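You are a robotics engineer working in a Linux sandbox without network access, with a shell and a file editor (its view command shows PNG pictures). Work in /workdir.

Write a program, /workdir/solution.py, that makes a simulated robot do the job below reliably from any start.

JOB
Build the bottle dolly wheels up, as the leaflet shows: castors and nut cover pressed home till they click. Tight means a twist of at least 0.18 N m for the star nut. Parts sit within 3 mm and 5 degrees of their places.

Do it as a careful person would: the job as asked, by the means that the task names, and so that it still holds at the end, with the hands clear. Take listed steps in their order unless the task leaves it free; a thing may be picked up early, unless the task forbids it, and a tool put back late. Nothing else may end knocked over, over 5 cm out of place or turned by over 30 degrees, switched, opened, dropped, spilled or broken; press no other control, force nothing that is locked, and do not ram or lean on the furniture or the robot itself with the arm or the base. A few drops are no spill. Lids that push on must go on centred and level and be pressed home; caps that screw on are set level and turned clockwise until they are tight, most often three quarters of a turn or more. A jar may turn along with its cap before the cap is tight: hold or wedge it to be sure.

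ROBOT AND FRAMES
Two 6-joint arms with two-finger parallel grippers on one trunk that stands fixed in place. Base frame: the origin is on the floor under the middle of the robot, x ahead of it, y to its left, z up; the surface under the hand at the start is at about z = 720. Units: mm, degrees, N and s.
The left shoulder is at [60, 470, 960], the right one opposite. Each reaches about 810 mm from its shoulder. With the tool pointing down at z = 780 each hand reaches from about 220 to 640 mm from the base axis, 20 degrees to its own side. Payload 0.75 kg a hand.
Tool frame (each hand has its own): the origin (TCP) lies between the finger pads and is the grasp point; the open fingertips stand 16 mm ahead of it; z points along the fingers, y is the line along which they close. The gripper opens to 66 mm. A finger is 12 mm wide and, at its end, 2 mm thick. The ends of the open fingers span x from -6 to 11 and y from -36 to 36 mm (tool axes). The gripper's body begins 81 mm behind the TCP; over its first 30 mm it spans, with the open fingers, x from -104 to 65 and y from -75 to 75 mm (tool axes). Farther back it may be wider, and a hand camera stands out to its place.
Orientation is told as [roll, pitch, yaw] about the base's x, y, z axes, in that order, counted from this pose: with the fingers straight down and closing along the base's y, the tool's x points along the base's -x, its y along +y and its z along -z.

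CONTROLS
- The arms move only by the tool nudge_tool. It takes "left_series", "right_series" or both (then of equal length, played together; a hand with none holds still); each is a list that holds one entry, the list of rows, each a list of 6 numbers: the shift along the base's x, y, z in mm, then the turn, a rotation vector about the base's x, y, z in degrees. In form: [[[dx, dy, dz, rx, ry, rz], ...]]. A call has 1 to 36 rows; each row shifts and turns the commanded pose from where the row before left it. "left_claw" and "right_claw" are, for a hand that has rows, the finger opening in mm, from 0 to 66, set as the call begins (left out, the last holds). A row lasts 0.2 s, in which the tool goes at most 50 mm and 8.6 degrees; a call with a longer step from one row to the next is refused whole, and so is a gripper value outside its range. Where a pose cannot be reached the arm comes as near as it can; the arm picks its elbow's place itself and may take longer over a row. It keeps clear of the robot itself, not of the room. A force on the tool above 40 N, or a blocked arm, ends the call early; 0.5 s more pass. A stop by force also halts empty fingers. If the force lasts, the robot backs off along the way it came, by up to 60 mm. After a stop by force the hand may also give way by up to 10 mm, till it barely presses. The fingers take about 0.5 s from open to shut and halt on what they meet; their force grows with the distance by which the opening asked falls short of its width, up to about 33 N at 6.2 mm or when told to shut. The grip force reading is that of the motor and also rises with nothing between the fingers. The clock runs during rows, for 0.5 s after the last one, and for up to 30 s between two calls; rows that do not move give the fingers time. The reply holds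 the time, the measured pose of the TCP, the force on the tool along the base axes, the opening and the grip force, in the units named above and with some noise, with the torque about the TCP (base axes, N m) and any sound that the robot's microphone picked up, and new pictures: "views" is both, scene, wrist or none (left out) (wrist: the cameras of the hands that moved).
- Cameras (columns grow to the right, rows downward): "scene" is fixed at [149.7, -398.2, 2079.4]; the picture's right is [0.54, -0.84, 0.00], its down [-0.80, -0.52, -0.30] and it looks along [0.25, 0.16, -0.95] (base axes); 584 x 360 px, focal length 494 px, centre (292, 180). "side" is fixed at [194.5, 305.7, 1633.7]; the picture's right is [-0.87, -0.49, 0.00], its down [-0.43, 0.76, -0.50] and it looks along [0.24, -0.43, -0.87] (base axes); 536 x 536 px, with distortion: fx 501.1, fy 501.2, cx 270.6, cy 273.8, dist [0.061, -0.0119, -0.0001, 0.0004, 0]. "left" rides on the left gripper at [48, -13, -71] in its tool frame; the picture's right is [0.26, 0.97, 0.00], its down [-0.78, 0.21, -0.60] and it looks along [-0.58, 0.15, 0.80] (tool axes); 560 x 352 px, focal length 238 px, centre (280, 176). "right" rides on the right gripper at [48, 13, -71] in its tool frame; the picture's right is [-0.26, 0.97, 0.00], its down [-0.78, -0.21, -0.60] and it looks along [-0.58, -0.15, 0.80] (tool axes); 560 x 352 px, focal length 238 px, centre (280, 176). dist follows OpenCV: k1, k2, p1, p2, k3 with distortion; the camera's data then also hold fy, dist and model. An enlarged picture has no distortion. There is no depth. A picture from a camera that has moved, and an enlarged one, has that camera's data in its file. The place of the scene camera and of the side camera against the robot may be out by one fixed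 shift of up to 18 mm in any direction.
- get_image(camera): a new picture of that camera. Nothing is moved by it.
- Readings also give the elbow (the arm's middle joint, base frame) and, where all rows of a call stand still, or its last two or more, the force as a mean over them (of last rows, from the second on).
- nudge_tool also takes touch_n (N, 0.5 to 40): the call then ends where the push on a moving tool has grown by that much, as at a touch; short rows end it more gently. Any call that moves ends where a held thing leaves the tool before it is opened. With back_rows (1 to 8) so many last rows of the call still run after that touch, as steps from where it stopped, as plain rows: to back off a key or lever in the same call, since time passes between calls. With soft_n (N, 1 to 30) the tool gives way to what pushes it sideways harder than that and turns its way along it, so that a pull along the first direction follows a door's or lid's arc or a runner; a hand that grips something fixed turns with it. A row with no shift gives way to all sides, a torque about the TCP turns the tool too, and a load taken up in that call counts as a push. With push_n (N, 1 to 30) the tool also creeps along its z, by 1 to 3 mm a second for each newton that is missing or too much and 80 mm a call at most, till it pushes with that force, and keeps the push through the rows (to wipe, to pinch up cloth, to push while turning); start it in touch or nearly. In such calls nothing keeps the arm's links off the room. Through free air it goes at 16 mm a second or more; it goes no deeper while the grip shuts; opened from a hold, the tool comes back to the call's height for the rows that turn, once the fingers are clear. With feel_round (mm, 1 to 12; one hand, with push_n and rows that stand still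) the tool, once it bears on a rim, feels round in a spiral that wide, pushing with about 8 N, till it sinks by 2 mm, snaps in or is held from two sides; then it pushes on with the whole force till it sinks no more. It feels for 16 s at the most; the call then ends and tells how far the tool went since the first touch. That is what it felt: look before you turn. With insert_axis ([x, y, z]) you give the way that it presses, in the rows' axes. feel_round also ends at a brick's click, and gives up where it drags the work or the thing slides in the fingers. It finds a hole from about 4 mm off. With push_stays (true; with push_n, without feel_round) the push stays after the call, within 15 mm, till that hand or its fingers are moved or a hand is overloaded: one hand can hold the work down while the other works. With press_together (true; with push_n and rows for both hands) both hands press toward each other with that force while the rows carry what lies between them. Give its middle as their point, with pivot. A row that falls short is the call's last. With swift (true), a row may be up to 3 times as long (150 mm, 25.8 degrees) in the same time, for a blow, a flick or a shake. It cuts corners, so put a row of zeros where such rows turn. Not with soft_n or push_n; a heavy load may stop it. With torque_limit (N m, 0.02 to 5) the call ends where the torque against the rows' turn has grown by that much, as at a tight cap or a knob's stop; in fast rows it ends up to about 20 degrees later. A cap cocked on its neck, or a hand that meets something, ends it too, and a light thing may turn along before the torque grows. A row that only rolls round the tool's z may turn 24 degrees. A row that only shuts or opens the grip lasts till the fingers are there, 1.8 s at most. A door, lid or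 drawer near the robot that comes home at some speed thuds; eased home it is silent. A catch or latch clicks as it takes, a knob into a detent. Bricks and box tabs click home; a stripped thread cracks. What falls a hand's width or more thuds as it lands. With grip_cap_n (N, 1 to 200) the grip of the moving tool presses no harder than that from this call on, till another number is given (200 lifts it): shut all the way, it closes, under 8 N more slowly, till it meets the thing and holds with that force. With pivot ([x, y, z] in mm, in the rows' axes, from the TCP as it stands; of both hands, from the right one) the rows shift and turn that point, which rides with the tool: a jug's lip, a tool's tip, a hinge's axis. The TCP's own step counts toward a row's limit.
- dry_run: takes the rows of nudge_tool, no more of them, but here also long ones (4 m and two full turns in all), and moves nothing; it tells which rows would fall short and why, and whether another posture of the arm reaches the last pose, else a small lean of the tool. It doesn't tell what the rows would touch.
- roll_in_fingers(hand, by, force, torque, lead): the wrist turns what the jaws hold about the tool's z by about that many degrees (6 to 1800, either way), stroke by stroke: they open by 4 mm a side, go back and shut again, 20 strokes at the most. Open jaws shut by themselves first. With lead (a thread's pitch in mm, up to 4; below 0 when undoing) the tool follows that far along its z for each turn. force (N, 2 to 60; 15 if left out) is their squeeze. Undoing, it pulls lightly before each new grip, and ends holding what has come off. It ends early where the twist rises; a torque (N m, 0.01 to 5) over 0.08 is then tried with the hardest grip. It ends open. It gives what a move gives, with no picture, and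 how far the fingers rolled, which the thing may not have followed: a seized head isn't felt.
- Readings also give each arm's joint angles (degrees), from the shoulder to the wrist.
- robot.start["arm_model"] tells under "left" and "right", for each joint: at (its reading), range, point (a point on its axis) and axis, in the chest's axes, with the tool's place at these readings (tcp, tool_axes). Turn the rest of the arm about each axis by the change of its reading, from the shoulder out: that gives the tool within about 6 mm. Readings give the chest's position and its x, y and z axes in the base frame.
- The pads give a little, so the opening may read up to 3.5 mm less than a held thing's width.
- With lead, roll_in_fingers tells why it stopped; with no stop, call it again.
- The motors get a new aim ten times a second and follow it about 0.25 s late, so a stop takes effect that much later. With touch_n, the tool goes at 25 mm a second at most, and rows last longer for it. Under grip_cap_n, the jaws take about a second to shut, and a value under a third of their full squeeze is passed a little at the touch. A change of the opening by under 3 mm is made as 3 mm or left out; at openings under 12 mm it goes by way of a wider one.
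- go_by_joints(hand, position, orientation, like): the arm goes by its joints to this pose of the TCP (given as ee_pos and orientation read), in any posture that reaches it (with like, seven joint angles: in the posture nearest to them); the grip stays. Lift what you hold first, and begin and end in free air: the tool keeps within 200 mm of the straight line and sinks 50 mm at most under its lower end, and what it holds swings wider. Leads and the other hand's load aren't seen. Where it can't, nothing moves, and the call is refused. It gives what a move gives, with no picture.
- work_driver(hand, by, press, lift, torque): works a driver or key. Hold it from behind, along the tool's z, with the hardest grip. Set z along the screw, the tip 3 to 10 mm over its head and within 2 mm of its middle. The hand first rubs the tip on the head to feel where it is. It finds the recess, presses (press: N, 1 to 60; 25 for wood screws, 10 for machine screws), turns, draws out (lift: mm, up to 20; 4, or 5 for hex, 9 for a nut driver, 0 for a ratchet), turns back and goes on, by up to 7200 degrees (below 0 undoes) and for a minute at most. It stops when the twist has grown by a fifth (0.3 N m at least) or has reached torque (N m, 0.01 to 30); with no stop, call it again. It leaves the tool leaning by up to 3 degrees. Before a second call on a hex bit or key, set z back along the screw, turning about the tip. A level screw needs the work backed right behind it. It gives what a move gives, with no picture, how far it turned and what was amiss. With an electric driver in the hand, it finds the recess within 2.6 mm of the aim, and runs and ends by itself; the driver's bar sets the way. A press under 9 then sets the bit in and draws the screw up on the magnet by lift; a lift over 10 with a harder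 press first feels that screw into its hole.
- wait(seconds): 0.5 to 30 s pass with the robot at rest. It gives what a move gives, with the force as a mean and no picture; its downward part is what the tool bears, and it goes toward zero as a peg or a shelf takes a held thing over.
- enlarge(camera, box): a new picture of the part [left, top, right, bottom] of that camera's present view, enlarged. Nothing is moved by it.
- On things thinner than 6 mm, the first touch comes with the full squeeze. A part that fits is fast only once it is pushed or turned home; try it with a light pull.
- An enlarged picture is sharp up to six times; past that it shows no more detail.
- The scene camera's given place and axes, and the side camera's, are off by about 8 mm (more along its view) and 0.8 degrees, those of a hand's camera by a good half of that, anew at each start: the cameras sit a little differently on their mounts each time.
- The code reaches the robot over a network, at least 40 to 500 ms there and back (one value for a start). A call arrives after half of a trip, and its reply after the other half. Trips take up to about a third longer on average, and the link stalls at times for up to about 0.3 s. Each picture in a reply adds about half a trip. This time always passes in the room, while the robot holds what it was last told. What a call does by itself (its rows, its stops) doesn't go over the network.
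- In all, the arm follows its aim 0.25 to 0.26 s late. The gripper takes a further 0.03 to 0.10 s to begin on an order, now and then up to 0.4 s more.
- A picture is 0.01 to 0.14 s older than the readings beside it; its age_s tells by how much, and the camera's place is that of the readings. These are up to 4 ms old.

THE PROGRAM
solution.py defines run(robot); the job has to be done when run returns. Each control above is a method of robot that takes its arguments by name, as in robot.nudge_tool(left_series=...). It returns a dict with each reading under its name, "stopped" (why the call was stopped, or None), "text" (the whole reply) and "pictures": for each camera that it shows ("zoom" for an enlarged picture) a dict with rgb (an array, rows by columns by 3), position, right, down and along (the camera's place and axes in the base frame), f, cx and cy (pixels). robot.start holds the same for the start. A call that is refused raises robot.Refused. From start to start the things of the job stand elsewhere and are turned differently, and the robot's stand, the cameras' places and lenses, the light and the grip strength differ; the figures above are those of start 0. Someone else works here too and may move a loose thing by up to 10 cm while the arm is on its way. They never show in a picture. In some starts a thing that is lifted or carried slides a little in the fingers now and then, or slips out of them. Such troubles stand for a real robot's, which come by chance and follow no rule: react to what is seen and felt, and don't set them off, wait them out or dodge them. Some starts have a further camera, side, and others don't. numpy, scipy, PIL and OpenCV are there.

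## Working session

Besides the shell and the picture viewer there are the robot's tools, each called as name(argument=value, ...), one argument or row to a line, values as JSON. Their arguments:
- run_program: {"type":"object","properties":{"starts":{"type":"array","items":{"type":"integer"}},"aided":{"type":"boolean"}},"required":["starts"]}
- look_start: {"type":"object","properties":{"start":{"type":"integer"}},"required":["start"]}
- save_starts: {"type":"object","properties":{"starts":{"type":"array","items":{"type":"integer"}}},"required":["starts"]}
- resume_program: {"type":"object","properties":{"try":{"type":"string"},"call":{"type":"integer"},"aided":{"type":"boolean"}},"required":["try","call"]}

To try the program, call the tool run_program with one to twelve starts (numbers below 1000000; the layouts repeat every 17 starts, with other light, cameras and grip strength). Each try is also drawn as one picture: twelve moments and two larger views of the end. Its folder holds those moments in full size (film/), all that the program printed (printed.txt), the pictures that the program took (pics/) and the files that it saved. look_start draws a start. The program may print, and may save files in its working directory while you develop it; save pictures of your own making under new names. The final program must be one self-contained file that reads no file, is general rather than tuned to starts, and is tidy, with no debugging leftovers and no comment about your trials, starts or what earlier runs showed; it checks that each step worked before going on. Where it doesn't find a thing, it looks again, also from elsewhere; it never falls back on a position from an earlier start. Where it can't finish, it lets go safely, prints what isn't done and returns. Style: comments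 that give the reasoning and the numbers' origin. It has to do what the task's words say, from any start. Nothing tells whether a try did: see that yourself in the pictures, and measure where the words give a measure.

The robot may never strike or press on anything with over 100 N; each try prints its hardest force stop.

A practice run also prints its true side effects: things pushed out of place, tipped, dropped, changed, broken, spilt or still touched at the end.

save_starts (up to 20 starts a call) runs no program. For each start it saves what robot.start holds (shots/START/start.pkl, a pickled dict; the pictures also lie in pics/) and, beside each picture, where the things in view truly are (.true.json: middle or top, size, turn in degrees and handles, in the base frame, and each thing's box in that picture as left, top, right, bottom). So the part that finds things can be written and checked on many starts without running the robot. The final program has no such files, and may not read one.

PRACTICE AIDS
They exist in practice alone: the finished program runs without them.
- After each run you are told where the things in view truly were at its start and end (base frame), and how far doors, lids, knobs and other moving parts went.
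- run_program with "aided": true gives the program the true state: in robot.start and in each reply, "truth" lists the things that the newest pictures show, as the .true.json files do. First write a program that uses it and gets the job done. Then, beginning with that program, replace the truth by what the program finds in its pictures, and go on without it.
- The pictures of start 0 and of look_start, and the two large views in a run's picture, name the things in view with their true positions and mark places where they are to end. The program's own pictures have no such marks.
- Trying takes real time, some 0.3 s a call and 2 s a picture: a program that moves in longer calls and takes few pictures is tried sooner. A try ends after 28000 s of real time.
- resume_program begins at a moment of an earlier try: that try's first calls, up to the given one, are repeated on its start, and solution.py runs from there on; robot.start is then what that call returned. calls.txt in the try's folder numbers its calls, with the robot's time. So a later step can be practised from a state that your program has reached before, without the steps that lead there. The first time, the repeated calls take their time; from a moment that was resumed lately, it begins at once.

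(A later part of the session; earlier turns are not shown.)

```bash
cd /workdir; cat src/i_handle.py
```

```text
# ---------------------------------------------------------------------------------------------
# Picking up and putting down.
# ---------------------------------------------------------------------------------------------

class Grips:
    """Ways to hold a part: the tool's poses in the part's frame and what each costs, with the
    part's width between the fingers and their opening on the way there. Flat faces can only slide
    and turn between the pads."""

    def __init__(self, girth, opening, choices, flat=False):
        self.girth, self.opening, self.flat = girth, opening, flat
        self.tools, self.costs = (np.array(column) for column in zip(*choices))

    def bite(self):
        """The space that the fingertips sweep as they close."""
        return Shape([(box((-6, 6), (-self.opening / 2, self.opening / 2), (8, 16)), 'dark')], spacing=1.0)

    def only(self, choices):
        return Grips(self.girth, self.opening, choices, self.flat)


def backed(tool, distance):
    return tool @ pose([0, 0, -distance])


def from_above(point, turn, lean=0, roll=0):
    """With lean below 0 the fingers point away from the camera's side."""
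    return pose(point, rz(turn) @ ry(lean) @ rx(roll) @ DOWN_AXES)


def by_the_middle(heights, turns, leans, rolls=(0,)):
    """Grips with the fingertips, which stand 16 mm ahead of the tool's point, at the first of these
    heights or, for want of room, at a later one."""
    return [(backed(from_above((0, 0, height + 5 + abs(lean) / 14), turn, lean, roll), 11),
             (lean / 15) ** 2 + (roll / 6) ** 2 + 1.5 * k)
            for k, height in enumerate(heights) for turn in turns for lean in leans for roll in rolls]


BY_STUD = Grips(13, 40, by_the_middle((30,), range(0, 360, 15), range(-40, 41, 8)))
BY_BOSS = Grips(37.4, 56, by_the_middle((6,), range(0, 360, 15), range(-30, 31, 6)))
BY_FLANGE = Grips(45, 60, by_the_middle((2, 5, 7.5), range(0, 360, 12), range(-48, 49, 6), (0, -8, 8)))
UPRIGHT = Grips(45, 62, by_the_middle((1,), range(0, 360, 5), (0,)))
BY_RIM = Grips(28, 42, by_the_middle((2, 4.5), range(0, 360, 15), range(-36, 37, 6)))
BY_SIDES = Grips(30, 44, [(from_above((x, 0, 23), 180, lean), (lean / 20) ** 2 + (x + 5) / 30)
                          for x in (-5, 7, 20) for lean in range(-30, 11, 5)], flat=True)
BY_WAIST = Grips(30, 44, [(from_above((0, 0, 23), turn, lean), (lean / 20) ** 2)
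                          for turn in (0, 180) for lean in range(-30, 31, 10)])
# Leaning across an arm holds it by its edges, which will do for carrying it.
ANYHOW = Grips(30, 48, [(from_above((x, 0, 23 + 0.3 * abs(roll)), turn, lean, roll),
                         (lean / 25) ** 2 + (roll / 10) ** 2 + abs(x) / 25)
                        for x in (-25, 0, 25) for turn in (0, 180) for lean in range(-40, 41, 10)
                        for roll in range(-36, 37, 6)])
# The wheel is on the far side from the camera, which would else see nothing of the fork.
BY_EARS = Grips(27.8, 48, [(from_above((4, 0, 43), 0, lean), (lean / 15) ** 2) for lean in range(-25, 26, 5)],
                flat=True)
# The gripper leans away from the wheel, if at all, to leave room there for the other hand.
BY_STEM = Grips(11, 28, [(pose((0, 0, 5), rz(around) @ ry(90)) @ backed(from_above((0, 0, 0), turn, side * lean), short),
                          (lean / 20) ** 2 + (short - 5) / 5)
                         for around in range(0, 360, 10) for turn, side in ((0, 1), (180, -1))
                         for lean in (0, 15, 30) for short in (5, 9, 12)])
BY_WHEEL = Grips(40, 51, [(pose(AXLE, rx(side * 90)) @ backed(from_above((0, 0, 0), turn + aside, lean, roll), short),
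                           1 + (short - 10) / 4 + (roll / 15) ** 2 + (aside / 60) ** 2)
                          for side in (1, -1) for turn in (90, 270) for aside in range(-60, 61, 15)
                          for lean in range(-45, 46, 15) for roll in (-12, 0, 12) for short in (10, 14)])
# These only do for carrying a fallen castor: on the ears, on the fork's edges and across the wheel.
ROUGH = [Grips(27.8, 40, [(pose(point, ry(around)) @ backed(from_above((0, 0, 0), turn), short), (short - 5) / 6)
                          for point in ((3, 0, 36), AXLE) for around in range(-135, 136, 15)
                          for turn in (0, 180) for short in (5, 11)]),
         Grips(25.8, 38, [(pose((0.8, 0, 25), rx(side * 90) @ ry(around)) @ backed(from_above((0, 0, 0), turn, lean), short),
                           (short - 10) / 5 + (around / 20) ** 2)
                          for side in (1, -1) for around in (-20, 0, 20) for turn in (90, 270)
                          for lean in range(-45, 46, 15) for short in (10, 16, 22)]),
         BY_WHEEL]
# For pressing with the fingertips, which stand TIP_GAP over the part: on the cover's top, and astride
# the wheel so that it cannot roll away.
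TIP_GAP = 5.0
ON_TOP = {COVER: Grips(14, 14, [(from_above((0, 0, 26 + TIP_GAP), turn), 0) for turn in range(0, 360, 15)]),
          CASTOR: Grips(18, 18, [(from_above((AXLE[0], 0, 86 + TIP_GAP), turn), 0) for turn in (90, 270)])}


class Handler(Surveyor):
    def clear_at(self, hand, tool, openings, ignore=(), extra=()):
        """The room for the gripper at a pose and on its way in."""
        obstacles = self.obstacles(hand, ignore) + list(extra)
        return min(self.gap(hand.fingers(backed(tool, back), opening) + hand.body(hand.joints(backed(tool, back))),
                            obstacles, 6) for back, opening in itertools.product((0, 15, 35), openings))

    def choose(self, hand, thing, grips, targets=None):
        """The best of these grips on a thing with which it can be taken to one of the targets
        (poses for the thing), as (cost, tool in the thing's frame); None if there is none."""
        tools = thing.pose @ grips.tools
        costs = (grips.costs + hand.strain(tools) + hand.strain(backed(tools, 55))
                 + 0.1 * travel_time(hand.joints(tools), hand.q) + (angle_between(tools[:, :3, 2], -UP) / 45) ** 4)
        # A quick test against the table and the robot's deck spares most of the full ones.
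        body = np.vstack([place(at, thinned(shape.skin, 150)) for shape, at in hand.fingers(pose(), grips.opening) + [(PALM, pose())]])
        points = body @ np.swapaxes(tools[:, :3, :3], 1, 2) + tools[:, None, :3, 3]
        inside = [((points > solid.min(0)) & (points < solid.max(0))).all(2) for solid in ROBOT_DECK.corners]
        costs[np.any(inside + [points[..., 2] < TABLE], (0, 2))] = np.inf
        for failed in thing.failed:
            costs += 3 * np.exp(-np.sum((grips.tools - failed) ** 2 * [4, 4, 4, 0.01], (1, 2)))
        if targets is not None:
            ends = np.array(targets)[None] @ grips.tools[:, None]
            later = (hand.strain(ends) + hand.strain(shifted(ends, 50 * UP))
                     + 0.1 * travel_time(hand.joints(ends), hand.joints(tools)[:, None]))
            costs = costs + later.min(1)
        obstacles, best = self.obstacles(hand), None
        trays = [(tray.shape, tray.pose) for tray in self.all(TRAY) + self.all(RACK)]
        for k in cheapest(costs, 400):
            if best and costs[k] > best[0]:
                break
            # A tray's thin rim must not get between the fingers, which would take the tray along.
            room = self.gap([(grips.bite, tools[k])], trays, 4)
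            if room <= 1 or self.gap(hand.fingers(tools[k], grips.opening) + [(PALM, tools[k])], obstacles, 2) <= 1:
                continue
            room = min(room, self.clear_at(hand, tools[k], [grips.opening]),
                       self.clear_at(hand, tools[k], [grips.girth], [thing]))
            cost = costs[k] + (4 - min(room, 4)) ** 2 / 3
            if room > 1 and (best is None or cost < best[0]) and (targets is None or any(
                    self.clear_at(hand, ends[k, j], [grips.girth + 12], [thing]) > 1 for j in cheapest(later[k], 6))):
                best = cost, grips.tools[k]
        return best

    def usable(self, hand, thing, grips):
        """Those of the grips that a hand can take on a thing as it lies, if any, with their costs there."""
        choices = [self.choose(hand, thing, grips.only([one])) for one in zip(grips.tools, grips.costs)]
        choices = [choice for choice in choices if choice]
        return grips.only([(tool, cost - min(c for c, _ in choices)) for cost, tool in choices]) if choices else grips

    def reach_for(self, hand, thing, grips, grip):
        """Brings the open fingers round a thing, after a last look at it from just before."""
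        skin = place(inv(grip), thing.shape.skin)
        mouth = max(20 - skin[(np.abs(skin[:, :2]) < [14, 40]).all(1), 2].min(), 3)
        self.go(hand, hand.joints(backed(thing.pose @ grip, max(55, mouth + 10))), 2, grips.opening)
        before = thing.pose
        if not self.locate(hand, thing):
            raise Lost(thing)
        if np.linalg.norm(offset(thing.pose, before, grip[:3, 3]) / [8, 8, 8, 8, 8, 8]) > 1:
            raise Setback(f'the {thing.kind.name} was not where it had been')
        tool, hand.clicked = thing.pose @ grip, False
        step = hand.line_up(tool, tool[:3, 2], mouth, within=1.0)
        free = hand.force
        hand.check(hand.shift(step))
        miss = tool[:3, 3] - hand.tool[:3, 3]
        if np.linalg.norm(miss) > 4.5 and (free - hand.force) @ tool[:3, 2] < 4:  # only friction held it back
            hand.check(hand.shift(miss))
            miss = tool[:3, 3] - hand.tool[:3, 3]
        if np.linalg.norm(miss) > 6:
            hand.shift(-tool[:3, 2] * mouth)
            raise Setback(f'the fingers did not get round the {thing.kind.name}')
        if miss @ tool[:3, 2] > 1:
            hand.check(hand.shift(tool[:3, 2] * (miss @ tool[:3, 2])))

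    def close_on(self, hand, thing, grips, grip):
        hold = inv(hand.tool) @ thing.pose
        hand.grip(0)
        if not -5 < hand.width - grips.girth < 6:
            hand.grip(grips.opening)
            hand.shift(-hand.tool[:3, 2] * 40)
            raise Setback(f'the fingers did not get hold of the {thing.kind.name}')
        hand.load, hand.girth, hand.grips, hand.meant = thing, hand.width, grips, grip
        hand.hold = hand.squared(hold)

    def measure_hold(self, hand):
        """Finds how the load sits in the fingers, which shift it as they close and may let it slide.
        As it must be there, a lower bar will do: the dark parts show few edges from so near, and
        glare may hide the colour."""
        thing, picture, flat = hand.load, hand.picture(hand.load.surround(6)), hand.grips.flat
        hold = hand.squared(hand.hold) if flat else hand.hold
        doubt = np.kron(np.eye(2), hand.tool[:3, :3]) * ((4, 0.7, 4, 1, 5, 0.8) if flat else (3, 3, 3, 4, 4, 4))
        slips = [[np.zeros(6)], np.vstack([np.eye(6), -np.eye(6)])[::2] * [7, 7, 7, 12, 12, 12]]
        best, spread = Sighting(thing.pose), doubt @ doubt.T
        for steps in slips:
            guesses, capture = [hand.tool @ moved(hold, step, inv(hold)[:3, 3]) for step in steps], 4
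            if hand.grips is BY_EARS:
                guesses, capture = [castor_from_behind(picture, guesses, spread)], 0
            if hand.grips is BY_WHEEL:  # the fork swings freely about the axle
                guesses += [guesses[0] @ pose(AXLE, ry(turn)) @ pose(-AXLE) for turn in range(12, 360, 12)]
            best = max(best, self.examine(picture, thing.shape, guesses, spread, thing, capture),
                       key=lambda sighting: sighting.score - 0.02 * (sighting is not best))
            if best.edges > 0.66 or steps is not slips[0] and best.edges > 0.58:
                break
        found = best.edges + max(best.colour, 0.5) / 4 > 0.68
        if found:
            thing.pose, hand.hold = best.pose, inv(hand.tool) @ best.pose
        return found

    def grasp(self, hand, things, grips, targets=None):
        """Looks at whichever of the things is the easiest to take to one of the targets, and shuts
        the fingers on it."""
        for thing in things[:1] if len(things) == 1 else self.by_ease(hand, things, grips, targets):
            if not self.inspect(hand, thing):
                raise Lost(thing)
            choice = self.choose(hand, thing, grips, targets)
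            if choice:
                thing.source = thing.pose
                thing.failed.append(choice[1])
                self.reach_for(hand, thing, grips, choice[1])
                self.close_on(hand, thing, grips, choice[1])
                thing.failed.clear()
                return
        raise NoGrip(f'the {hand.side} hand finds no grip on the {things[0].kind.name}')

    def by_ease(self, hand, things, grips, targets):
        choices = [(self.choose(hand, thing, grips, targets), thing) for thing in things]
        return [thing for _, thing in sorted((c for c in choices if c[0]), key=lambda c: c[0][0] - 9 * c[1].stray)]

    def lift(self, hand, height=40):
        """Lifts the load straight up, and then if need be out from under the robot's deck."""
        start = hand.tool
        ends = [hand.joints(shifted(start, (ahead, 0, height))) for ahead in (0, 20, 40)]
        deck = [self.gap([(hand.load.shape, hand.tool_at(q) @ hand.hold)], [(ROBOT_DECK, pose())], 12) for q in ends]
        hand.follow(hand.straight(shifted(start, min(height, 24) * UP), 8) + [ends[np.argmax(deck)]], pace=10, rest=1)
        self.measure_hold(hand)

    def let_go(self, hand, back=45):
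        before = hand.tool
        hand.relax()
        if hand.load in self.things and np.linalg.norm((hand.tool - before)[:3, 3]) > 10:
            raise Setback(f'the {hand.load.kind.name} has come off its support')
        opening, hand.load = hand.girth + 16, None
        hand.grip(opening)
        hand.follow(hand.straight(backed(hand.tool, back), 10), pace=15, rest=1)

    def meeting(self, giver, taker, grips):
        """Where the giver should hold its load, and by which of the grips the taker should get it
        there. Both hands point down as far as they can, and keep low in case it falls."""
        aloft = pose(2 * TABLE * UP)  # whether the fingers miss each other does not depend on where they meet
        holding = giver.fingers(aloft @ inv(giver.hold)) + [(PALM, aloft @ inv(giver.hold))]
        rooms = np.array([self.gap(taker.fingers(tool, grips.opening) + taker.fingers(tool, grips.girth) + [(PALM, tool)],
                                   holding, 4) for tool in aloft @ grips.tools])
        fares = grips.costs + np.where(rooms > 0.5, (4 - rooms) ** 2 / 3, np.inf)
        places = box(range(270, 480, 50), range(-160, 161, 40), range(810, 980, 40))
        turns, options = Rotation.random(4000, random_state=0).as_matrix(), []
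        for j in cheapest(fares, 3):
            pointing = np.array([inv(giver.hold)[:3, 2], grips.tools[j, :3, 2]])
            poses = pose(places[:, None], turns[((turns @ pointing.T)[:, 2] < -0.35).all(1)]).reshape(-1, 4, 4)
            tools, takes = poses @ inv(giver.hold), poses @ grips.tools[j]
            costs = (fares[j] + (poses[:, 2, 3] - TABLE) / 120 + giver.strain(tools) + giver.strain(backed(tools, 45))
                     + taker.strain(takes) + taker.strain(backed(takes, 80)))
            options += [(costs[k], giver.joints(tools[k]), takes[k], grips.tools[j]) for k in cheapest(costs, 400)]
        for _, q, take, grip in sorted(options, key=lambda option: option[0]):
            if (self.room(giver, q) >= ROOM and self.room(taker, taker.joints(take), grips.opening) >= ROOM
                    and self.clear_at(taker, take, [grips.opening], [giver.load], giver.body(q)) > 4):
                return q, grip
        raise Setback('the hands cannot meet')

    def hand_over(self, giver, grips, target):
        """Passes the load to the other hand, by one of the grips with which that gets to the target."""
        taker, thing, ends = self.other(giver), giver.load, target @ grips.tools
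        later = 2 * (taker.strain(ends) + taker.strain(shifted(ends, 50 * UP)))
        for _ in range(3):
            self.park(taker)
            posture, grip = self.meeting(giver, taker, grips.only(zip(grips.tools, grips.costs + later)))
            self.go(giver, posture, 2)
            # The arms may disagree by some mm up here, so the taker goes by its own looks.
            self.go(taker, taker.joints(backed(thing.pose @ grip, 75)), 2, grips.opening)
            if not self.locate(taker, thing):
                giver.grip(0)
                giver.check(True)
                raise Setback(f'the {thing.kind.name} is not to be seen in the {giver.side} hand')
            take = thing.pose @ grip  # it may hang so that the hands have to meet otherwise
            if (max(taker.strain(take), taker.strain(backed(take, 75))) < 1.2
                    and self.clear_at(taker, take, [grips.opening], [thing]) > 0):
                break
        self.reach_for(taker, thing, grips, grip)
        self.close_on(taker, thing, grips, grip)
        giver.load = None
        self.let_go(giver)
        self.park(giver)

    def put_down(self, hand, targets):
        """Sets the load on the table or a tray, at the handiest of the targets."""
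        thing, tools = hand.load, np.reshape(targets, (-1, 4, 4)) @ inv(hand.hold)
        costs = hand.strain(tools) + hand.strain(shifted(tools, 40 * UP)) + 0.1 * travel_time(hand.joints(tools), hand.q)
        best = next((k for k in cheapest(costs, 40) if self.clear_at(hand, tools[k], [hand.girth + 12]) > -2), None)
        if best is None:
            raise Setback(f'there is no room to put down the {thing.kind.name}')
        self.go(hand, hand.joints(shifted(tools[best], 30 * UP)))
        step = hand.line_up(shifted(tools[best], -3 * UP), -UP, 9, within=2.0)
        if hand.force[2] < HELD_UP:  # else it has touched down already
            hand.check(hand.shift(step, pace=3))
        self.let_go(hand)
        thing.pose = pose([*thing.pose[:2, 3], targets[best][2, 3]], targets[best][:3, :3])

    def drag(self, hand, thing, grips):
        """With the fingertips on its top, draws a thing out of a corner to where it can be gripped."""
        start, tips, options = thing.pose, ON_TOP[thing.kind], []
        for step in prism(circle(18, step=30)[1:], 0, 0)[:12]:
            thing.pose = shifted(start, step)
            options += [(choice[0], tuple(step)) for choice in [self.choose(hand, thing, grips)] if choice]
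        thing.pose = start
        choice = self.choose(hand, thing, tips)
        if not options or not choice:
            raise NoGrip(f'the {thing.kind.name} cannot be got at')
        self.reach_for(hand, thing, tips, choice[1])
        hand.shift(-TIP_GAP * UP, pace=2.5)
        tool, step = hand.tool, np.array(min(options)[1])
        hand.check(hand.press([shifted(tool, share * step) for share in (0, 0.5, 1)], 6, pace=3))
        thing.pose = shifted(thing.pose, (hand.tool - tool)[:3, 3] * [1, 1, 0])
        hand.relax()
        hand.follow(hand.straight(backed(hand.tool, 40), 10), pace=15, rest=1)

    def pick_up(self, hand, things, grips, targets=None):
        """Picks up one of the things, unless the hand holds one already."""
        if not hand.load:
            self.park(self.other(hand))
            self.grasp(hand, things, grips, targets)
            self.lift(hand)

    def move(self, hand, things, grips, targets):
        self.pick_up(hand, things, grips, targets)
        self.put_down(hand, targets)
```

```bash
cd /workdir; cat src/j_dolly.py; cat src/c_parts.py
```

```text
# ---------------------------------------------------------------------------------------------
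# The dolly as far as it is built: where it stands, and bringing parts to their seats on it.
# ---------------------------------------------------------------------------------------------

class Seat:
    """A place for a part: its pose on the member that bears it, and the point of the part that has
    to find the way in. That point is still clear at the height mouth above its place; it is known
    to be in when it is lower than entered and less than slack aside. A part that is held far from
    that point tips when it is held up, and so seems lower by give mm for each newton."""

    def __init__(self, kind, bearer, at, mouth, entered, slack=4.0, point=(0, 0, 0), give=0.0):
        self.kind, self.bearer, self.at, self.point = kind, bearer, at, np.array(point)
        self.mouth, self.entered, self.slack, self.give = mouth, entered, slack, give
        self.part, self.doubted = None, False


class Builder(Handler):
    def __init__(self, robot):
        super().__init__(robot)
        self.hub = Thing(HUB, pose())
        self.members = [self.hub]  # with poses in the dolly's frame

    @property
    def dolly(self):
        return next(thing for thing in self.things if thing.kind.name in ('hub', 'dolly'))

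    def mounted(self, kind):
        return [member for member in self.members if member.kind is kind]

    def target(self, seat, like=None):
        """A seat's pose; for a part that may be turned anyhow, with the turn of like."""
        where = self.dolly.pose @ seat.bearer.pose @ seat.at
        return where if like is None or seat.kind.repeats == 1 else nearest_turn(where, like, 0)

    def rebuild(self):
        dolly = self.dolly
        dolly.kind = assembly([(member.kind, member.pose) for member in self.members])
        dolly.shape = dolly.kind.shape

    def misfit(self, thing, seat):
        """The shift and turn by which a part is off a seat."""
        return offset(thing.pose, self.target(seat, thing.pose), seat.point)

    def engaged(self, thing, seat, push=0.0):
        """Whether a part is on its way into a seat. The deeper it is, the less it matters if it seems
        to be aside, as it could not have got so low there."""
        off = self.misfit(thing, seat)
        depth = seat.entered - seat.give * push - off[2]
        return (depth > 0 and off[2] > -4 and np.linalg.norm(off[:2]) < seat.slack + min(depth / 2, seat.slack)
                and np.linalg.norm(off[3:5]) < 15)

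    def seated(self, thing, seat):
        """The task allows 3 mm and 5 degrees."""
        off = offset(thing.pose, self.target(seat, thing.pose), thing.shape.centre)
        return np.linalg.norm(off[:2]) < 3 and abs(off[2]) < 3 and np.linalg.norm(off[3:]) < 4.5

    def track(self, hand, seat):
        """Refits the dolly in a picture of a seat's surroundings, and then by itself the member
        that bears the seat, as each has some play. Returns the dolly's sighting. The end of one
        arm is enough to follow a dolly that has stayed put, but not one that has turned."""
        dolly, reach = self.dolly, 50 + seat.kind.shape.radius
        picture = hand.picture(place(self.target(seat), seat.point) + box((-reach, reach), (-reach, reach), (0,)))
        picture = picture.behind(self.in_the_way(picture, dolly.centre, dolly.shape.radius, dolly))
        level = dolly.at_rest
        whole = unmoved = fit(picture, dolly.shape, dolly.pose, (3, 3, 1, 0.1, 0.1, 0.4), level, 2.5)
        # Pressing may have shifted it by some mm, and screwing turned it. Such a fit has to be
        # clearly better, since the arms' grooves look much like their sides.
        steps = [(*shift, 0, 0, 0, 0) for radius in (4, 9) for shift in circle(radius, step=180 / radius + 15)[1:]]
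        steps += [(0, 0, 0, 0, 0, turn) for turn in (-4, 4, -9, 9, -15, 15)]
        for step in steps:
            if whole.weakest > 0.6 or whole.seen < GLIMPSE / 2:
                break
            spread = (6, 6, 1, 0.1, 0.1, 1.5 + abs(step[5]))
            sighting = fit(picture, dolly.shape, moved(dolly.pose, np.array(step), np.zeros(3)), spread, level, 3.5)
            whole = max(whole, sighting, key=lambda s: (s.score + 0.03 * (s is unmoved)) * (s.seen > whole.seen / 2))
        if whole.seen > GOOD_VIEW:  # so many edges do not fit by chance, and glare may have bleached the arms
            whole.colour = max(whole.colour, 0.65)
        if convincing(whole, GLIMPSE):
            dolly.pose = whole.pose
            self.refit(picture, seat.bearer)
        return whole

    def sight(self, hand, seat):
        """Brings the dolly's pose up to date, however far it has moved within the picture."""
        return (convincing(self.track(hand, seat), GLIMPSE)
                or self.locate(hand, self.dolly) and convincing(self.track(hand, seat), GLIMPSE))

    def refit(self, picture, member):
        frame = self.dolly.pose
        view = picture.behind([(m.shape, frame @ m.pose) for m in self.members if m is not member])
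        sighting = fit(view, member.shape, frame @ member.pose, (1.5, 1.5, 0.02, 0.02, 0.02, 1), capture=2.5)
        if convincing(sighting):
            member.pose = inv(frame) @ sighting.pose

    def survey(self, hand):
        """Looks at the whole dolly, and refits each of its members."""
        self.view(hand, self.dolly.centre, 230)
        if not self.locate(hand, self.dolly):
            raise Lost(self.dolly)
        picture = hand.picture(self.dolly.surround(5))
        for member in self.members:
            self.refit(picture, member)
        self.rebuild()

    def leeway(self, spots):
        """How far the finished dolly would be from the nearest other thing, at each of these spots."""
        return np.min([cKDTree(place(t.pose, t.shape.skin)[:, :2]).query(spots[..., :2])[0]
                       for t in self.things if t not in (self.dolly, self.left.load, self.right.load)], 0) - DOLLY_RADIUS

    def best_spot(self):
        """Where to build: the right hand must reach the middle upright, to press and turn there;
        the dolly must be free to turn; and the nearer to the left hand the better. Other people's
        things may lie beyond the place where the hub was found."""
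        spots = box(np.arange(250, 620, 5), np.arange(-220, 150, 5), (TABLE,))
        # The table's edge is not seen, but it is no farther off than the trays' near corners.
        edge = min(place(t.pose, t.shape.hull)[:, 0].min() for t in self.all(TRAY) + self.all(RACK))
        right, left = (np.linalg.norm((spots - SHOULDERS[side])[:, :2], axis=1) for side in ('right', 'left'))
        front = max(edge - 10, 235) + ARM_RADIUS + SOCKET_X
        shortfalls = [22 - self.leeway(spots), right - 555, front - spots[:, 0], spots[:, 0] - max(self.first_x, front) - 15]
        return spots[np.argmin(left + sum(np.maximum(s, 0) ** 2 for s in shortfalls) / 4)]

    def slide(self, hand, goal, rise=-2):
        """With the fingers on the dolly, slides and turns it on the table. As a rule they bear down
        a little, so as not to lift an arm off its peg."""
        dolly = self.dolly
        start, grip = dolly.pose, inv(dolly.pose) @ hand.tool
        change = offset(goal, start, np.zeros(3)) * [1, 1, 0, 0, 0, 1]
        count = int(max(np.linalg.norm(change[:3]) / 10, abs(change[5]) / 5)) + 1
        hand.follow([hand.joints(shifted(moved(start, change * k / count, np.zeros(3)), rise * UP) @ grip)
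                     for k in range(1, count + 1)], pace=12, rest=1)
        dolly.pose = moved(start, offset(hand.tool @ inv(grip), start, np.zeros(3)) * [1, 1, 0, 0, 0, 1], np.zeros(3))

    def vantages(self, hand, seat, tool):
        """Postures near a tool pose from which the camera sees a seat past the load."""
        bearer = self.dolly.pose @ seat.bearer.pose
        marks = place(bearer, thinned(seat.bearer.shape.points, 150))
        weights = 1 / (30 + np.linalg.norm(marks - place(self.target(seat), seat.point), axis=1))
        options = []
        for radius, angle, height in itertools.product((35, 60, 85, 115), range(0, 360, 30), (0, 30, 60)):
            there = shifted(tool, rz(angle) @ [radius, 0, height])
            if np.isfinite(hand.strain(there)):
                view = View(hand.lens, there @ hand.mount, hand.fingers(there) + [(hand.load.shape, there @ hand.hold)])
                seen = np.average(view.shows(marks), weights=weights)
                options.append(((radius + height) / 600 - seen + 0.2 * hand.strain(there), hand.joints(there)))
        return (q for _, q in sorted(options, key=lambda option: option[0]) if self.room(hand, q) > 8)

    def take_aim(self, hand, seat, target):
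        """Looks at the seat from beside it, and at the load."""
        over = shifted(target, (seat.mouth + 30) * UP) @ inv(hand.hold)
        for q in itertools.islice(self.vantages(hand, seat, over), 0, 9, 4):
            self.go(hand, q, 2)
            held = self.measure_hold(hand)
            if self.sight(hand, seat) and held:
                return
        raise Lost(self.dolly) if held else Setback(f'the {seat.kind.name} is not to be seen in the fingers')

    def hover(self, hand, seat, target, aside):
        """Brings the load 4 mm over its seat's mouth, and aside of it by so much outward from the
        shoulder and to the left. Looks from there correct the aim. Returns the step down to the mouth."""
        outward = unit((target[:3, 3] - SHOULDERS[hand.side]) * [1, 1, 0])
        bias = aside[0] * outward + aside[1] * np.cross(UP, outward)
        for _ in range(3):
            mouth = shifted(self.target(seat, target), seat.mouth * UP + bias) @ inv(hand.hold)
            if np.linalg.norm(mouth[:3, 3] - hand.tool[:3, 3]) > 30:
                self.go(hand, hand.joints(shifted(mouth, 25 * UP)))
            step = hand.line_up(mouth, -UP, 4, place(hand.hold, seat.point))
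            self.measure_hold(hand)
            sighting = self.track(hand, seat)
            if sighting.seen > GOOD_VIEW and sighting.edges < 0.5 and not seat.doubted:
                seat.doubted = True  # if it does not fit the next time either, it is only hard to see from here
                self.lift(hand, 25)
                raise Lost(self.dolly)
            off = self.misfit(hand.load, seat)[:3] - bias
            if np.linalg.norm(off[:2] - outward[:2] * (off @ outward) / 2) < 0.8:
                break
        return unit(step) * max(off[2] - seat.mouth, 0)

    def enter(self, hand, seat, target, aside):
        """Lowers the load a little way into its seat, and returns whether it went in. The load may
        tip in the fingers instead, so a look has to tell how far it has got."""
        for step in (self.hover(hand, seat, target, aside) - (seat.mouth - seat.entered + 3) * UP, -3 * UP):
            hand.check(hand.shift(step, pace=2.5))
            if hand.clicked:
                return True
            if self.misfit(hand.load, seat)[2] > seat.entered + 1.8:
                break
            self.measure_hold(hand)
            self.track(hand, seat)
            if self.engaged(hand.load, seat, max(hand.force[2] - 2.5, 0)):  # friction reads as 2.5 N
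                return True
        self.lift(hand, 12)
        return False

    def insert(self, hand, seat, target, short=0.5):
        """Gets the load into the mouth of its seat, trying round the seat's place if need be. A hand
        that is held up slides away from its shoulder as its aim sinks on; so it starts a little short."""
        if self.engaged(hand.load, seat):
            return
        for attempt, aside in enumerate(((0, 0), (0, 0), (4, 0), (-4, 0), (0, 3), (0, -3), (7, 0), (-7, 0))):
            if attempt % 4 == 0:
                self.take_aim(hand, seat, target)
            if self.enter(hand, seat, target, np.multiply(aside, seat.slack / 10) - (short, 0)):
                return
        raise Setback(f'the {seat.kind.name} would not go onto its seat')

    def lower(self, hand, seat):
        """Lowers the load onto its seat. If it binds, it is rocked down."""
        hand.check(hand.shift(-UP * (self.misfit(hand.load, seat)[2] + 2), pace=4))
        if self.misfit(hand.load, seat)[2] > 3:
            target = self.target(seat, hand.load.pose)
            turns = 2 * np.vstack([np.eye(3), -np.eye(3), np.zeros(3)])
            hand.check(hand.press([moved(target, np.r_[0, 0, 0, turn], seat.point) @ inv(hand.hold) for turn in turns], 6, 3))

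    def bear_on(self, hand, seat, grip):
        """With the tool at this pose in its frame, presses a part down ever harder till it clicks,
        or till the fingers have slid past it. About three quarters of the push arrive. A push is
        never quite upright, and the dolly slides along with it by up to 7 mm."""
        start = hand.tool @ inv(grip)
        for push in range(16, 53, 6):
            part = hand.tool @ inv(grip)
            target = self.target(seat, part)
            height = offset(part, target, seat.point)[2]
            slid = height < -3 or np.linalg.norm((part - start)[:2, 3]) > 10
            if hand.clicked or slid or not hand.press([shifted(target, height * UP) @ grip], push):
                break
        self.dolly.pose = shifted(self.dolly.pose, (hand.tool @ inv(grip) - start)[:3, 3] * [1, 1, 0])

    def count_in(self, thing, seat, where):
        seat.part = Thing(thing.kind, inv(self.dolly.pose) @ where)
        self.things.remove(thing)
        self.members.append(seat.part)
        self.rebuild()

    def confirm(self, hand, thing, seat):
        """Checks by a look that a part that was let go sits on its seat, and counts it in."""
        thing.pose = self.target(seat, thing.pose)
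        for fresh_view in (False, True):
            if fresh_view:
                self.view(hand, thing.centre, 110, hand.q)
            if self.locate(hand, thing) and self.sight(hand, seat) and self.seated(thing, seat):
                where = self.target(seat, thing.pose)
                play = offset(thing.pose, where, seat.point) * [0.5, 0.5, 0, 0, 0, 1]
                return self.count_in(thing, seat, moved(where, play, seat.point))
        raise Lost(thing)


# ---------------------------------------------------------------------------------------------
# The parts, with dimensions measured from close pictures. Each has its origin at the bottom, on
# its axis, and z up as it sits in the finished dolly.
# ---------------------------------------------------------------------------------------------

TABLE = 720.0  # as the task gives it; the calibration measures heights from here
TRAY_FLOOR, BLOCK_TOP = 4.0, 24.0
ARM_RADIUS, SOCKET_X, DOLLY_RADIUS = 88.4, 49.0, 152.4
DECK = 27.0  # the height of the hub's boss and of the mounted arms
STEM, AXLE = 18.0, np.array([10.0, 0.0, 52.0])  # of a castor


def hub_solids():
    rim, half_slot = 62.0, 15.7
    solids = [lathe([(rim, 0), (rim, 5.2)], step=6), lathe([(16.9, 5.2), (16.9, 26.8)]),
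              lathe([(6.5, 26.8), (6.5, 49.4), (5.6, 51)], step=15)]
    corner = np.degrees(np.arcsin(half_slot / rim))
    wedge = np.vstack([circle(rim, start=corner, end=72 - corner, step=6),
                       circle(half_slot / np.sin(np.radians(36)), start=36, end=36)])
    for k in range(5):
        solids += [prism(wedge, 5.2, 26.6) @ rz(72 * k).T,
                   lathe([(3.95, 5.2), (3.95, 23.3), (3.3, 24.6)], (42.2, 0), step=20) @ rz(72 * k).T]
    return [(s, 'grey') for s in solids], []


def arm_solids():
    outline = np.vstack([circle(15.3, (SOCKET_X, 0), -90, 90), [(-64.4, 15.3), (-64.4, -15.3)]])
    return ([(prism(outline, 5.2, DECK), 'blue'), (lathe([(15.3, 0), (15.3, 5.2)], (SOCKET_X, 0)), 'blue')],
            [((-46.2, 0, DECK), 4.5, UP), ((SOCKET_X, 0, DECK - 1.4), 5.6, UP)])


def plate_solids():
    return ([(lathe([(52, 0), (52, 4)], step=6), 'grey'), (lathe([(18.7, 4), (18.7, 15)]), 'grey')],
            [((0, 0, 15), 7.2, UP)])


def nut_solids():
    point = np.array([(0, 0), (14.9, 8.6), (22.3, 2), (22.3, -2), (14.9, -8.6)])
    solids = [lathe([(23, 0), (23, 2)]), lathe([(6.5, 14.5), (6.5, 21)], step=15)]
    solids += [prism(point, 2, 14.5) @ rz(60 * k).T for k in range(6)]
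    return [(s, 'dark') for s in solids], []


def cover_solids():
    return [(lathe([(14, 0), (14, 8.8), (13.8, 9.5), (13.2, 10)]), 'yellow')], []


def castor_solids():
    """The wheel trails towards +x and its axle lies along y."""
    axle = AXLE[::2]
    ear = np.vstack([circle(10.5, (7.8, 49.3), 0, 180, 15), [(-12, 25), (13.6, 25)]])
    tread = [(16.9 + 3.1 * np.cos(a), side * (6 + 3.1 * np.sin(a)))
             for a in np.radians([0, 22, 45, 68, 90]) for side in (1, -1)]
    sideways = [(prism(ear, 11.1, 13.8), 'dark'), (prism(ear, -11.1, -13.8), 'dark'),
                (lathe(tread, axle), 'tyre'), (lathe([(13.5, -9.5), (13.5, 9.5)], axle), 'yellow'),
                (lathe([(3, -14.8), (3, 14.8)], axle, 30), 'steel')]
    solids = [(corners @ rx(90).T, paint) for corners, paint in sideways]
    return solids + [(lathe([(4.3, 0), (5.5, 1.5), (5.5, STEM)], step=20), 'steel'),
                     (lathe([(13, STEM), (13, 23.6)], step=15), 'steel'),
                     (box((-12, 13.6), (-11.1, 11.1), (25, 27.7)), 'dark')], []


def tray_solids():
    solids = [box((-155.5, 155.5), (-103.5, 103.5), (0, TRAY_FLOOR))]
    for side in (1, -1):
        solids += [box((side * 155.5, side * 153.5), (-103.5, 103.5), (TRAY_FLOOR, 11)),
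                   box((-153.5, 153.5), (side * 103.5, side * 101.5), (TRAY_FLOOR, 11))]
    return [(s, 'brown') for s in solids], []


def rack_solids():
    """The tray that also holds the block with the castors' holes."""
    holes = [(34.7, -62), (34.7, 0), (34.7, 62), (106.5, -31), (106.5, 31)]
    return (tray_solids()[0] + [(box((9.4, 134.4), (-97.3, 97.3), (TRAY_FLOOR, BLOCK_TOP)), 'wood')],
            [((x, y, BLOCK_TOP), 6, UP) for x, y in holes])


class Kind:
    """A kind of thing: its model, how often it repeats in a turn about z (0: it is round), and
    its usual and its rare stances, each as groups of (turns, height of what it stands on)."""

    def __init__(self, name, model, spacing, repeats, usual, rare=(), crispness=1.0):
        self.name, self.model, self.repeats = name, model, repeats
        self.shape = Shape(*model, spacing, crispness)
        self.usual, self.rare = ([pose([0, 0, TABLE + floor - (self.shape.hull @ r[2]).min()], r)
                                  for turns, floor in groups for r in turns] for groups in (usual, rare))

    def nearest_twin(self, where, like):
        """Of the poses that look the same as this one, the one nearest to another."""
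        return nearest_turn(where, like, self.repeats)


def yawed(step, leans=(np.eye(3),), span=360):
    return [rz(a) @ lean for a in np.arange(0, span, step) for lean in leans]


LEVEL = [np.eye(3)]
LYING = yawed(15, [ry(tilt) @ rz(roll) for tilt in (70, 90, 110) for roll in range(0, 360, 30)])
HUB = Kind('hub', hub_solids(), 1.5, 5, [(yawed(8, span=72), 0)])
# A loose arm slopes by nearly 3 degrees, since its round end stands on the socket's boss.
ARM = Kind('arm', arm_solids(), 1.5, 1, [(yawed(6, [ry(-2.6)]), 3)],
           [(yawed(6, [rx(90), rx(-90), rx(180)]), 2), (yawed(6), 20), (yawed(6, [ry(12), ry(-14)]), 0)], 1.15)
PLATE = Kind('clamp plate', plate_solids(), 1.5, 0, [(LEVEL, 4)], [(LEVEL, 26), (yawed(30, [rx(12)]), 2)])
NUT = Kind('star nut', nut_solids(), 1.0, 6, [(yawed(12, span=60), 4)],
           [(yawed(12, span=60), 28), (yawed(30, [rx(158), rx(90)]), 2)])
COVER = Kind('nut cover', cover_solids(), 1.0, 0, [(LEVEL, 4)], [(LEVEL, 28), (yawed(20, [rx(90)], 180), 2)])
CASTOR = Kind('castor', castor_solids(), 1.0, 1, [(yawed(15), 6), (LYING, 2)], [(LYING, BLOCK_TOP)], 1.12)
WHEEL, FORK = (Shape([solid for solid in CASTOR.model[0] if solid[1] in paints], spacing=1.0)
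               for paints in (('tyre', 'yellow'), ('dark',)))
TRAY = Kind('arm tray', tray_solids(), 4.0, 2, [(yawed(4, span=180), 0)])
RACK = Kind('castor tray', rack_solids(), 4.0, 1, [(yawed(4), 0)], crispness=0.9)


def assembly(members):
    """The kind of thing that (kind, pose) pairs make together. With all its arms on, only a castor
    tells one of them from the next, which is too little for a fit to go by."""
    solids = [(place(at, corners), paint) for kind, at in members for corners, paint in kind.model[0]]
    holes = [(place(at, centre), radius, at[:3, :3] @ normal)
             for kind, at in members for centre, radius, normal in kind.model[1]]
    repeats = 5 if sum(kind is ARM for kind, _ in members) == 5 else 1
    return Kind('dolly', (solids, holes), 2.0, repeats, [(yawed(3), 0)])


# The gripper in its tool frame, from the task's figures and from pictures of it. A finger is a
# wedge whose inner face, at y = 0, leans outward behind the pad.
FINGER_CORNERS = np.vstack([box((-6, 6), (0, 2), (16,)), box((-11, 12), (0, 9), (-2,)),
                            box((-22, 25), (3, 24), (-40,)), box((-28, 33), (4, 27), (-52, -66)),
                            box((-24, 28), (4, 27), (-80,))])
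FINGERS = [Shape([(FINGER_CORNERS * [1, side, 1], 'dark')], spacing=2.5) for side in (1, -1)]
PALM = Shape([(box((-37, 37), (-79, 79), (-108, -78)), 'dark'),    # the fingers' rail
              (box((-40, 40), (-32, 32), (-235, -108)), 'dark'),   # the wrist
              (box((-113, -40), (-29, 29), (-153, -106)), 'dark'),  # the bracket behind
              (box((37, 69), (-26, 26), (-97, -70)), 'dark')],     # the camera
             spacing=6.0)
FOREARM = Shape([(box((-40, 40), (-40, 40), (-330, 30)), 'dark')], spacing=10.0)
# The deck that the arms stand on reaches out over the table's edge. The size of their feet and
# columns is that which dry runs keep clear.
ROBOT_DECK = Shape([(box((-260, 188), (-610, 610), (780, 836)), 'dark')]
                   + [(box((60 - half, 60 + half), (y - half, y + half), (836, top)), 'dark')
                      for y in (-470, 470) for half, top in ((106, 912), (72, 975))], spacing=60.0)
# The leaflet is an A3 card that leans back by 27 degrees; a somewhat steeper wall stands for it.
WALL_LEAN = 20.0
WALL = Shape([(box((0, 200), (-330, 330), (-100, 330)) @ ry(WALL_LEAN).T, 'white')], spacing=60.0)
```

```bash
cd /workdir; cat dev/off.py; cat dev/x_res.py; cat dev/hooks.py; cat dev/sub.py; ls runs/056_start165 | head -50
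```

```text
import os,sys,glob,json
_cwd=os.getcwd(); os.chdir('/tmp')
exec(''.join(open(f).read() for f in sorted(glob.glob('/workdir/src/*.py')))+open('/workdir/dev/hooks.py').read())
os.chdir(_cwd)
def rundir(r): return sorted(glob.glob('/workdir/runs/%s*'%r))[-1]
def zoomdata(r,n):
    d=json.load(open(rundir(r)+'/pics/%03d_zoom.json'%n)); d['rgb']=cv2.imread(rundir(r)+'/pics/%03d_zoom.png'%n)[...,::-1].copy(); return d
def loadck(r,n):
    class U(pickle.Unpickler):
        def persistent_load(s,i): return None if i=='robot' else KINDS[i[1:]] if i[0]=='K' else KINDS[i[1:]].shape if i[0]=='S' else globals()[i[1:]]
    return U(open(rundir(r)+'/ck_%d.pkl'%n,'rb')).load()[0]
def sheet(ims,cols,fn='/workdir/view/a.png',sc=1):
    if sc!=1: ims=[cv2.resize(i,None,fx=sc,fy=sc,interpolation=cv2.INTER_AREA if sc<1 else cv2.INTER_CUBIC) for i in ims]
    H=max(i.shape[0] for i in ims); W=max(i.shape[1] for i in ims)
    M=np.zeros(((len(ims)+cols-1)//cols*H,cols*W,3),np.uint8)
    for k,im in enumerate(ims): M[k//cols*H:k//cols*H+im.shape[0],k%cols*W:k%cols*W+im.shape[1]]=im
    cv2.imwrite(fn,M[...,::-1])
def cams(r):
    out={}
    with open(rundir(r)+'/cams.pkl','rb') as f:
        while True:
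            try: n,z,c,fi=pickle.load(f); out[n]=(z,c,fi)
            except EOFError: return out
def pic_of(r,n):
    C=cams(r); z,c,fi=C[n]; z-=min(v[0] for v in C.values())-1; F=sorted(glob.glob(rundir(r)+'/pics/*_zoom.json'),key=lambda f:int(os.path.basename(f).split('_')[0]))
    f=F[len(F)-len(C)+z-1]
    return Picture(zoomdata(r,int(os.path.basename(f).split('_')[0])),c,[(FINGERS[k],w) for k,w in fi])
def wire(pic,shape,T,im,col=(0,255,0)):
    for u in pic.project(place(T,shape.points[shape.visible_edges(place(inv(T),pic.pose[:3,3]))])):
        if abs(u).max()<5000: cv2.circle(im,tuple(np.round(u*16).astype(int)),12,col,-1,cv2.LINE_AA,4)
    return im

def _res(robot):
    global TIGHT
    b=restore(robot,'/workdir/runs/053_start132/ck_541.pkl')
    seat=[s for s in b.seats if s.kind is NUT][0]
    b.seats=[s for s in b.seats if s.kind is not COVER]
    nut=Thing(NUT,b.dolly.pose@seat.part.pose); b.members.remove(seat.part); seat.part=None; b.things.append(nut); b.rebuild()
    tw=b.twist; n=[0]
    def twist(hand,seat,span,push):
        global TIGHT
        n[0]+=1
        if n[0]==1:
            TIGHT=5; r=tw(hand,seat,50,push); TIGHT=0.27
            raise Lost(nut)
        return tw(hand,seat,span,push)
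    b.twist=twist
    def add(): b.add(NUT,1); del b.twist
    b.persist(add)
    b.persist(b.add,COVER,1)
    b.clear_off(b.right)
def run(robot): guarded(_res,Spy(robot))


# ======================= dev hooks =======================
import pickle,time,os,sys
np.set_printoptions(linewidth=200,suppress=True,precision=2)
_LOG=open('dev.log','w'); _S=dict(n=0,t=0,pic=0,truth=None,keep=[])
def L(*a): print('[%d %.0f]'%(_S['n'],_S['t']),*a,file=_LOG,flush=True)
_print=print
def P(*a): _print(*a); L(*a)
class Spy:
    def __init__(s,robot): s._r=robot; s.start=robot.start; s.Refused=robot.Refused
    def __getattr__(s,name):
        f=getattr(s._r,name)
        def g(**kw):
            assert _S['n']<1700,'dev: too many calls'
            r=f(**kw); _S['n']+=1; _S['t']=r.get('t',_S['t']); _S['last']=r
            _S['z']=_S.get('z',0)+(name=='enlarge')
            for l in r.get('text','').split('\n'):
                if name not in('enlarge','get_image') and not l.startswith(('left','right','t:','chest')) and l.strip(): L('TEXT',l[:200])
            if name not in('enlarge','get_image'):
                side='left' if 'left_series' in kw or kw.get('hand')=='left' else 'right'
                extra={k:v for k,v in kw.items() if not k.endswith('series')}
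                rows=np.array(kw.get(side+'_series',[[[0]*6]])[0])
                L('  ',name[:5],side[0],len(rows),rows.sum(0).round(1),extra or '','->',r.get(side+'_ee_pos'),'F',r.get(side+'_wrist_force'),'M',r.get(side+'_moment'),'w',r.get(side+'_grip_width'),r.get('stopped') or '')
            return r
        return g
def draw(pic,shape,T,col=(255,0,0),im=None):
    if im is None: im=pic.rgb.copy()
    i=shape.visible_edges(place(inv(T),pic.pose[:3,3])); Q=place(T,shape.points[i])
    for u,ok in zip(pic.project(Q),pic.shows(Q)):
        if abs(u).max()<5000 and ok: cv2.circle(im,tuple(np.round(u*16).astype(int)),9,col,-1,cv2.LINE_AA,4)
    return im
def shot(pic,shape,s,tag):
    os.makedirs('fits',exist_ok=True); _S['pic']+=1
    im=draw(pic,shape,s.pose); txt='%d %s e%.2f w%.2f c%.2f s%.2f'%(_S['n'],tag,s.edges,s.weakest,s.colour,s.seen)
    cv2.putText(im,txt,(4,22),0,0.75,(0,0,0),4);cv2.putText(im,txt,(4,22),0,0.75,(255,255,0),2)
    cv2.imwrite('fits/%03d_%s.jpg'%(_S['pic'],tag.replace(' ','_')),im[...,::-1])
    L('fit#%d'%_S['pic'],tag,'e%.2f w%.2f c%.2f s%.2f'%(s.edges,s.weakest,s.colour,s.seen),place(s.pose,shape.centre).round(1),'yaw %.1f tilt %.1f'%(heading(s.pose[:3,0]),angle_between(s.pose[:3,2],UP)),'px/mm %.1f'%pic.scale(place(s.pose,shape.centre)))
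KINDS={k.name:k for k in list(globals().values()) if isinstance(k,Kind)}
def _name(shape): return next((k.name.split()[-1] for k in KINDS.values() if k.shape is shape),'dolly')
_ex=Lookout.examine
def _examine(self,picture,shape,*a,**k):
    s=_ex(self,picture,shape,*a,**k); shot(picture,shape,s,_name(shape)); return s
Lookout.examine=_examine
_pi=Picture.__init__
def _pinit(self,data,camera,blockers=()):
    _pi(self,data,camera,blockers); self.call=_S['n']
    with open('cams.pkl','ab') as f: pickle.dump((_S['n'],_S.get('z',0),camera,[(FINGERS.index(s),w) for s,w in blockers if s in FINGERS]),f)
Picture.__init__=_pinit
_ca=Calibration.add
def _cadd(self,*a):
    _ca(self,*a)
    if len(self.seen)>=9: L('cal',self.guess,'bias',self.hand.bias,'given',self.hand.given_mount[:3,3],'sd',np.sqrt(np.diag(self.covariance)),'misfit %.2f'%self.misfit)
Calibration.add=_cadd
class _Pk(pickle.Pickler):
    def persistent_id(s,o):
        if isinstance(o,Spy): return 'robot'
        if isinstance(o,Kind) and o.name in KINDS: return 'K'+o.name
        if isinstance(o,Shape): return next(('S'+k.name for k in KINDS.values() if k.shape is o),None)
        if isinstance(o,type) and o.__name__ in globals() and globals()[o.__name__] is o and o.__module__==Spy.__module__: return 'C'+o.__name__
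def checkpoint(job,tag):
    with open('ck_%d.pkl'%_S['n'],'wb') as f: _Pk(f).dump((job,{k:_S[k] for k in('n','t','pic')}))
    L('CHECKPOINT',tag,_S['n'])
def restore(robot,path):
    class U(pickle.Unpickler):
        def persistent_load(s,i): return robot if i=='robot' else KINDS[i[1:]] if i[0]=='K' else KINDS[i[1:]].shape if i[0]=='S' else globals()[i[1:]]
    job,st=U(open(path,'rb')).load(); _S.update(st)
    if not hasattr(job,'lens'): job.lens=dict(robot.start['pictures']['scene']) if 'scene' in robot.start.get('pictures',{}) else pickle.load(open('/workdir/shots/%s/start.pkl'%path.split('start')[1].split('/')[0],'rb'))['pictures']['scene']
    for t in job.things+job.members: t.__dict__.setdefault('failed',[]); t.__dict__.setdefault('stray',False)
    for s in job.seats: s.__dict__.setdefault('give',0.7*(s.kind is ARM))
    for h in(job.left,job.right):
        h.calibrated=True
        if h.side+'_ee_pos' in robot.start: h.take(robot.start)
    return job
def truth(robot):
    return robot.get_image(camera='scene').get('truth') or []
_tk=Builder.track
def _track(self,hand,seat):
    global fit
    f=fit
    got=[]
    def g(view,shape,*a,**k):
        s=f(view,shape,*a,**k); got.append((view,shape,s)); return s
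    fit=g
    try: r=_tk(self,hand,seat)
    finally: fit=f
    for k,(view,shape,s) in enumerate(got):
        if s is r or k==len(got)-1 and shape is not got[0][1]: shot(view,shape,s,'t_'+_name(shape)+('%d'%len(got) if len(got)>2 and s is r else ''))
    if hand.load and hand.load.kind is seat.kind: L('mis',self.misfit(hand.load,seat))
    return r
Builder.track=_track
def tr(robot,*names):
    for t in truth(robot):
        if any(n in t['name'] for n in names): L('TRUE',*[v for k,v in t.items() if k not in('box','size')])
_se=Builder.seated
def _seated(self,thing,seat):
    r=_se(self,thing,seat); L('SEATED',thing.kind.name,r,offset(thing.pose,self.target(seat,thing.pose),thing.shape.centre)); return r
Builder.seated=_seated
_en=Builder.enter
def _enter(self,hand,seat,target,aside):
    l=self.lift; got=[]
    def lf(*a): got.append(self.misfit(hand.load,seat)); l(*a)
    self.lift=lf
    try: r=_en(self,hand,seat,target,aside)
    finally: del self.lift
    L('ENTER',seat.kind.name,aside,r,got[0] if got else self.misfit(hand.load,seat)); return r
Builder.enter=_enter
_si=Setback.__init__
def _sinit(self,*a): _si(self,*a); L('SETBACK',*a)
Setback.__init__=_sinit
def trace(cls,*names):
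    for n in names:
        def w(f,n=n):
            def g(self,*a,**k):
                L('>',n,*[x.side if isinstance(x,Hand) else x.name if isinstance(x,Kind) else x.kind.name for x in a if isinstance(x,(Hand,Thing,Seat,Kind))]); r=f(self,*a,**k)
                if isinstance(r,(bool,np.bool_)): L('<',n,r)
                return r
            return g
        setattr(cls,n,w(getattr(cls,n)))
trace(Job,'grasp','take_aim','slide','let_go','put_down','confirm','find_again','swing_dolly','bring_nearer','hand_over','bear_on','move','drag','search','withdraw')
_st=Hand.line_up
def _settle(self,tool,way,d,point=(0,0,0),*a,**k):
    r=_st(self,tool,way,d,point,*a,**k); L('lined up',offset(tool,self.tool,np.array(point,float)),'step',r); return r
Hand.line_up=_settle
_sh=Hand.shift
def _shift(self,*a,**k):
    t=self.tool; r=_sh(self,*a,**k); L('shifted',offset(self.tool,t,np.zeros(3))); return r
Hand.shift=_shift
_pe=Job.persist
def _persist(self,f,*a):
    t0=time.time(); c0=time.process_time(); n=_S['n']; _pe(self,f,*a)
    if _S['n']>n:
        name=f.__name__+' '+' '.join(x.side if isinstance(x,Hand) else x.name if isinstance(x,Kind) else str(x)[:3] for x in a)
        L('STEP',name,'%.0fs cpu %.0fs'%(time.time()-t0,time.process_time()-c0)); checkpoint(self,name)
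Job.persist=_persist
def step(b,f,*a): b.persist(f,*a)
_run=run
def guarded(f,*a):
    import traceback
    try: return f(*a)
    except Exception as e:
        L('CRASH',traceback.format_exc()); _print('CRASH',repr(e)[:200],traceback.format_exc().strip().split('\n')[-3][:150])
def run(robot): guarded(_run,Spy(robot)); L('END cpu %.0f'%time.process_time())
_wk=Job.work
def _work(self):
    import traceback
    try: return _wk(self)
    except Setback: raise
    except Exception: L('CRASH',traceback.format_exc()); raise
Job.work=_work
def sub(f,a,b,n=1):
    f='/workdir/src/'+[x for x in __import__('os').listdir('/workdir/src') if x.startswith(f)][0] if '/' not in f else f
    s=open(f).read(); assert s.count(a)==n,(f,a,s.count(a)); open(f,'w').write(s.replace(a,b))
def between(f,a,b,new):
    f='/workdir/src/'+[x for x in __import__('os').listdir('/workdir/src') if x.startswith(f)][0] if '/' not in f else f
    s=open(f).read(); i=s.index(a); j=s.index(b,i) if b else len(s); open(f,'w').write(s[:i]+new+s[j:])
calls.txt
cams.pkl
ck_105.pkl
ck_139.pkl
ck_171.pkl
ck_217.pkl
ck_255.pkl
ck_27.pkl
ck_310.pkl
ck_343.pkl
ck_472.pkl
ck_500.pkl
ck_53.pkl
ck_533.pkl
ck_563.pkl
ck_612.pkl
ck_677.pkl
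ck_73.pkl
ck_99.pkl
dev.log
film
film.png
fits
pics
printed.txt
solution.py
```

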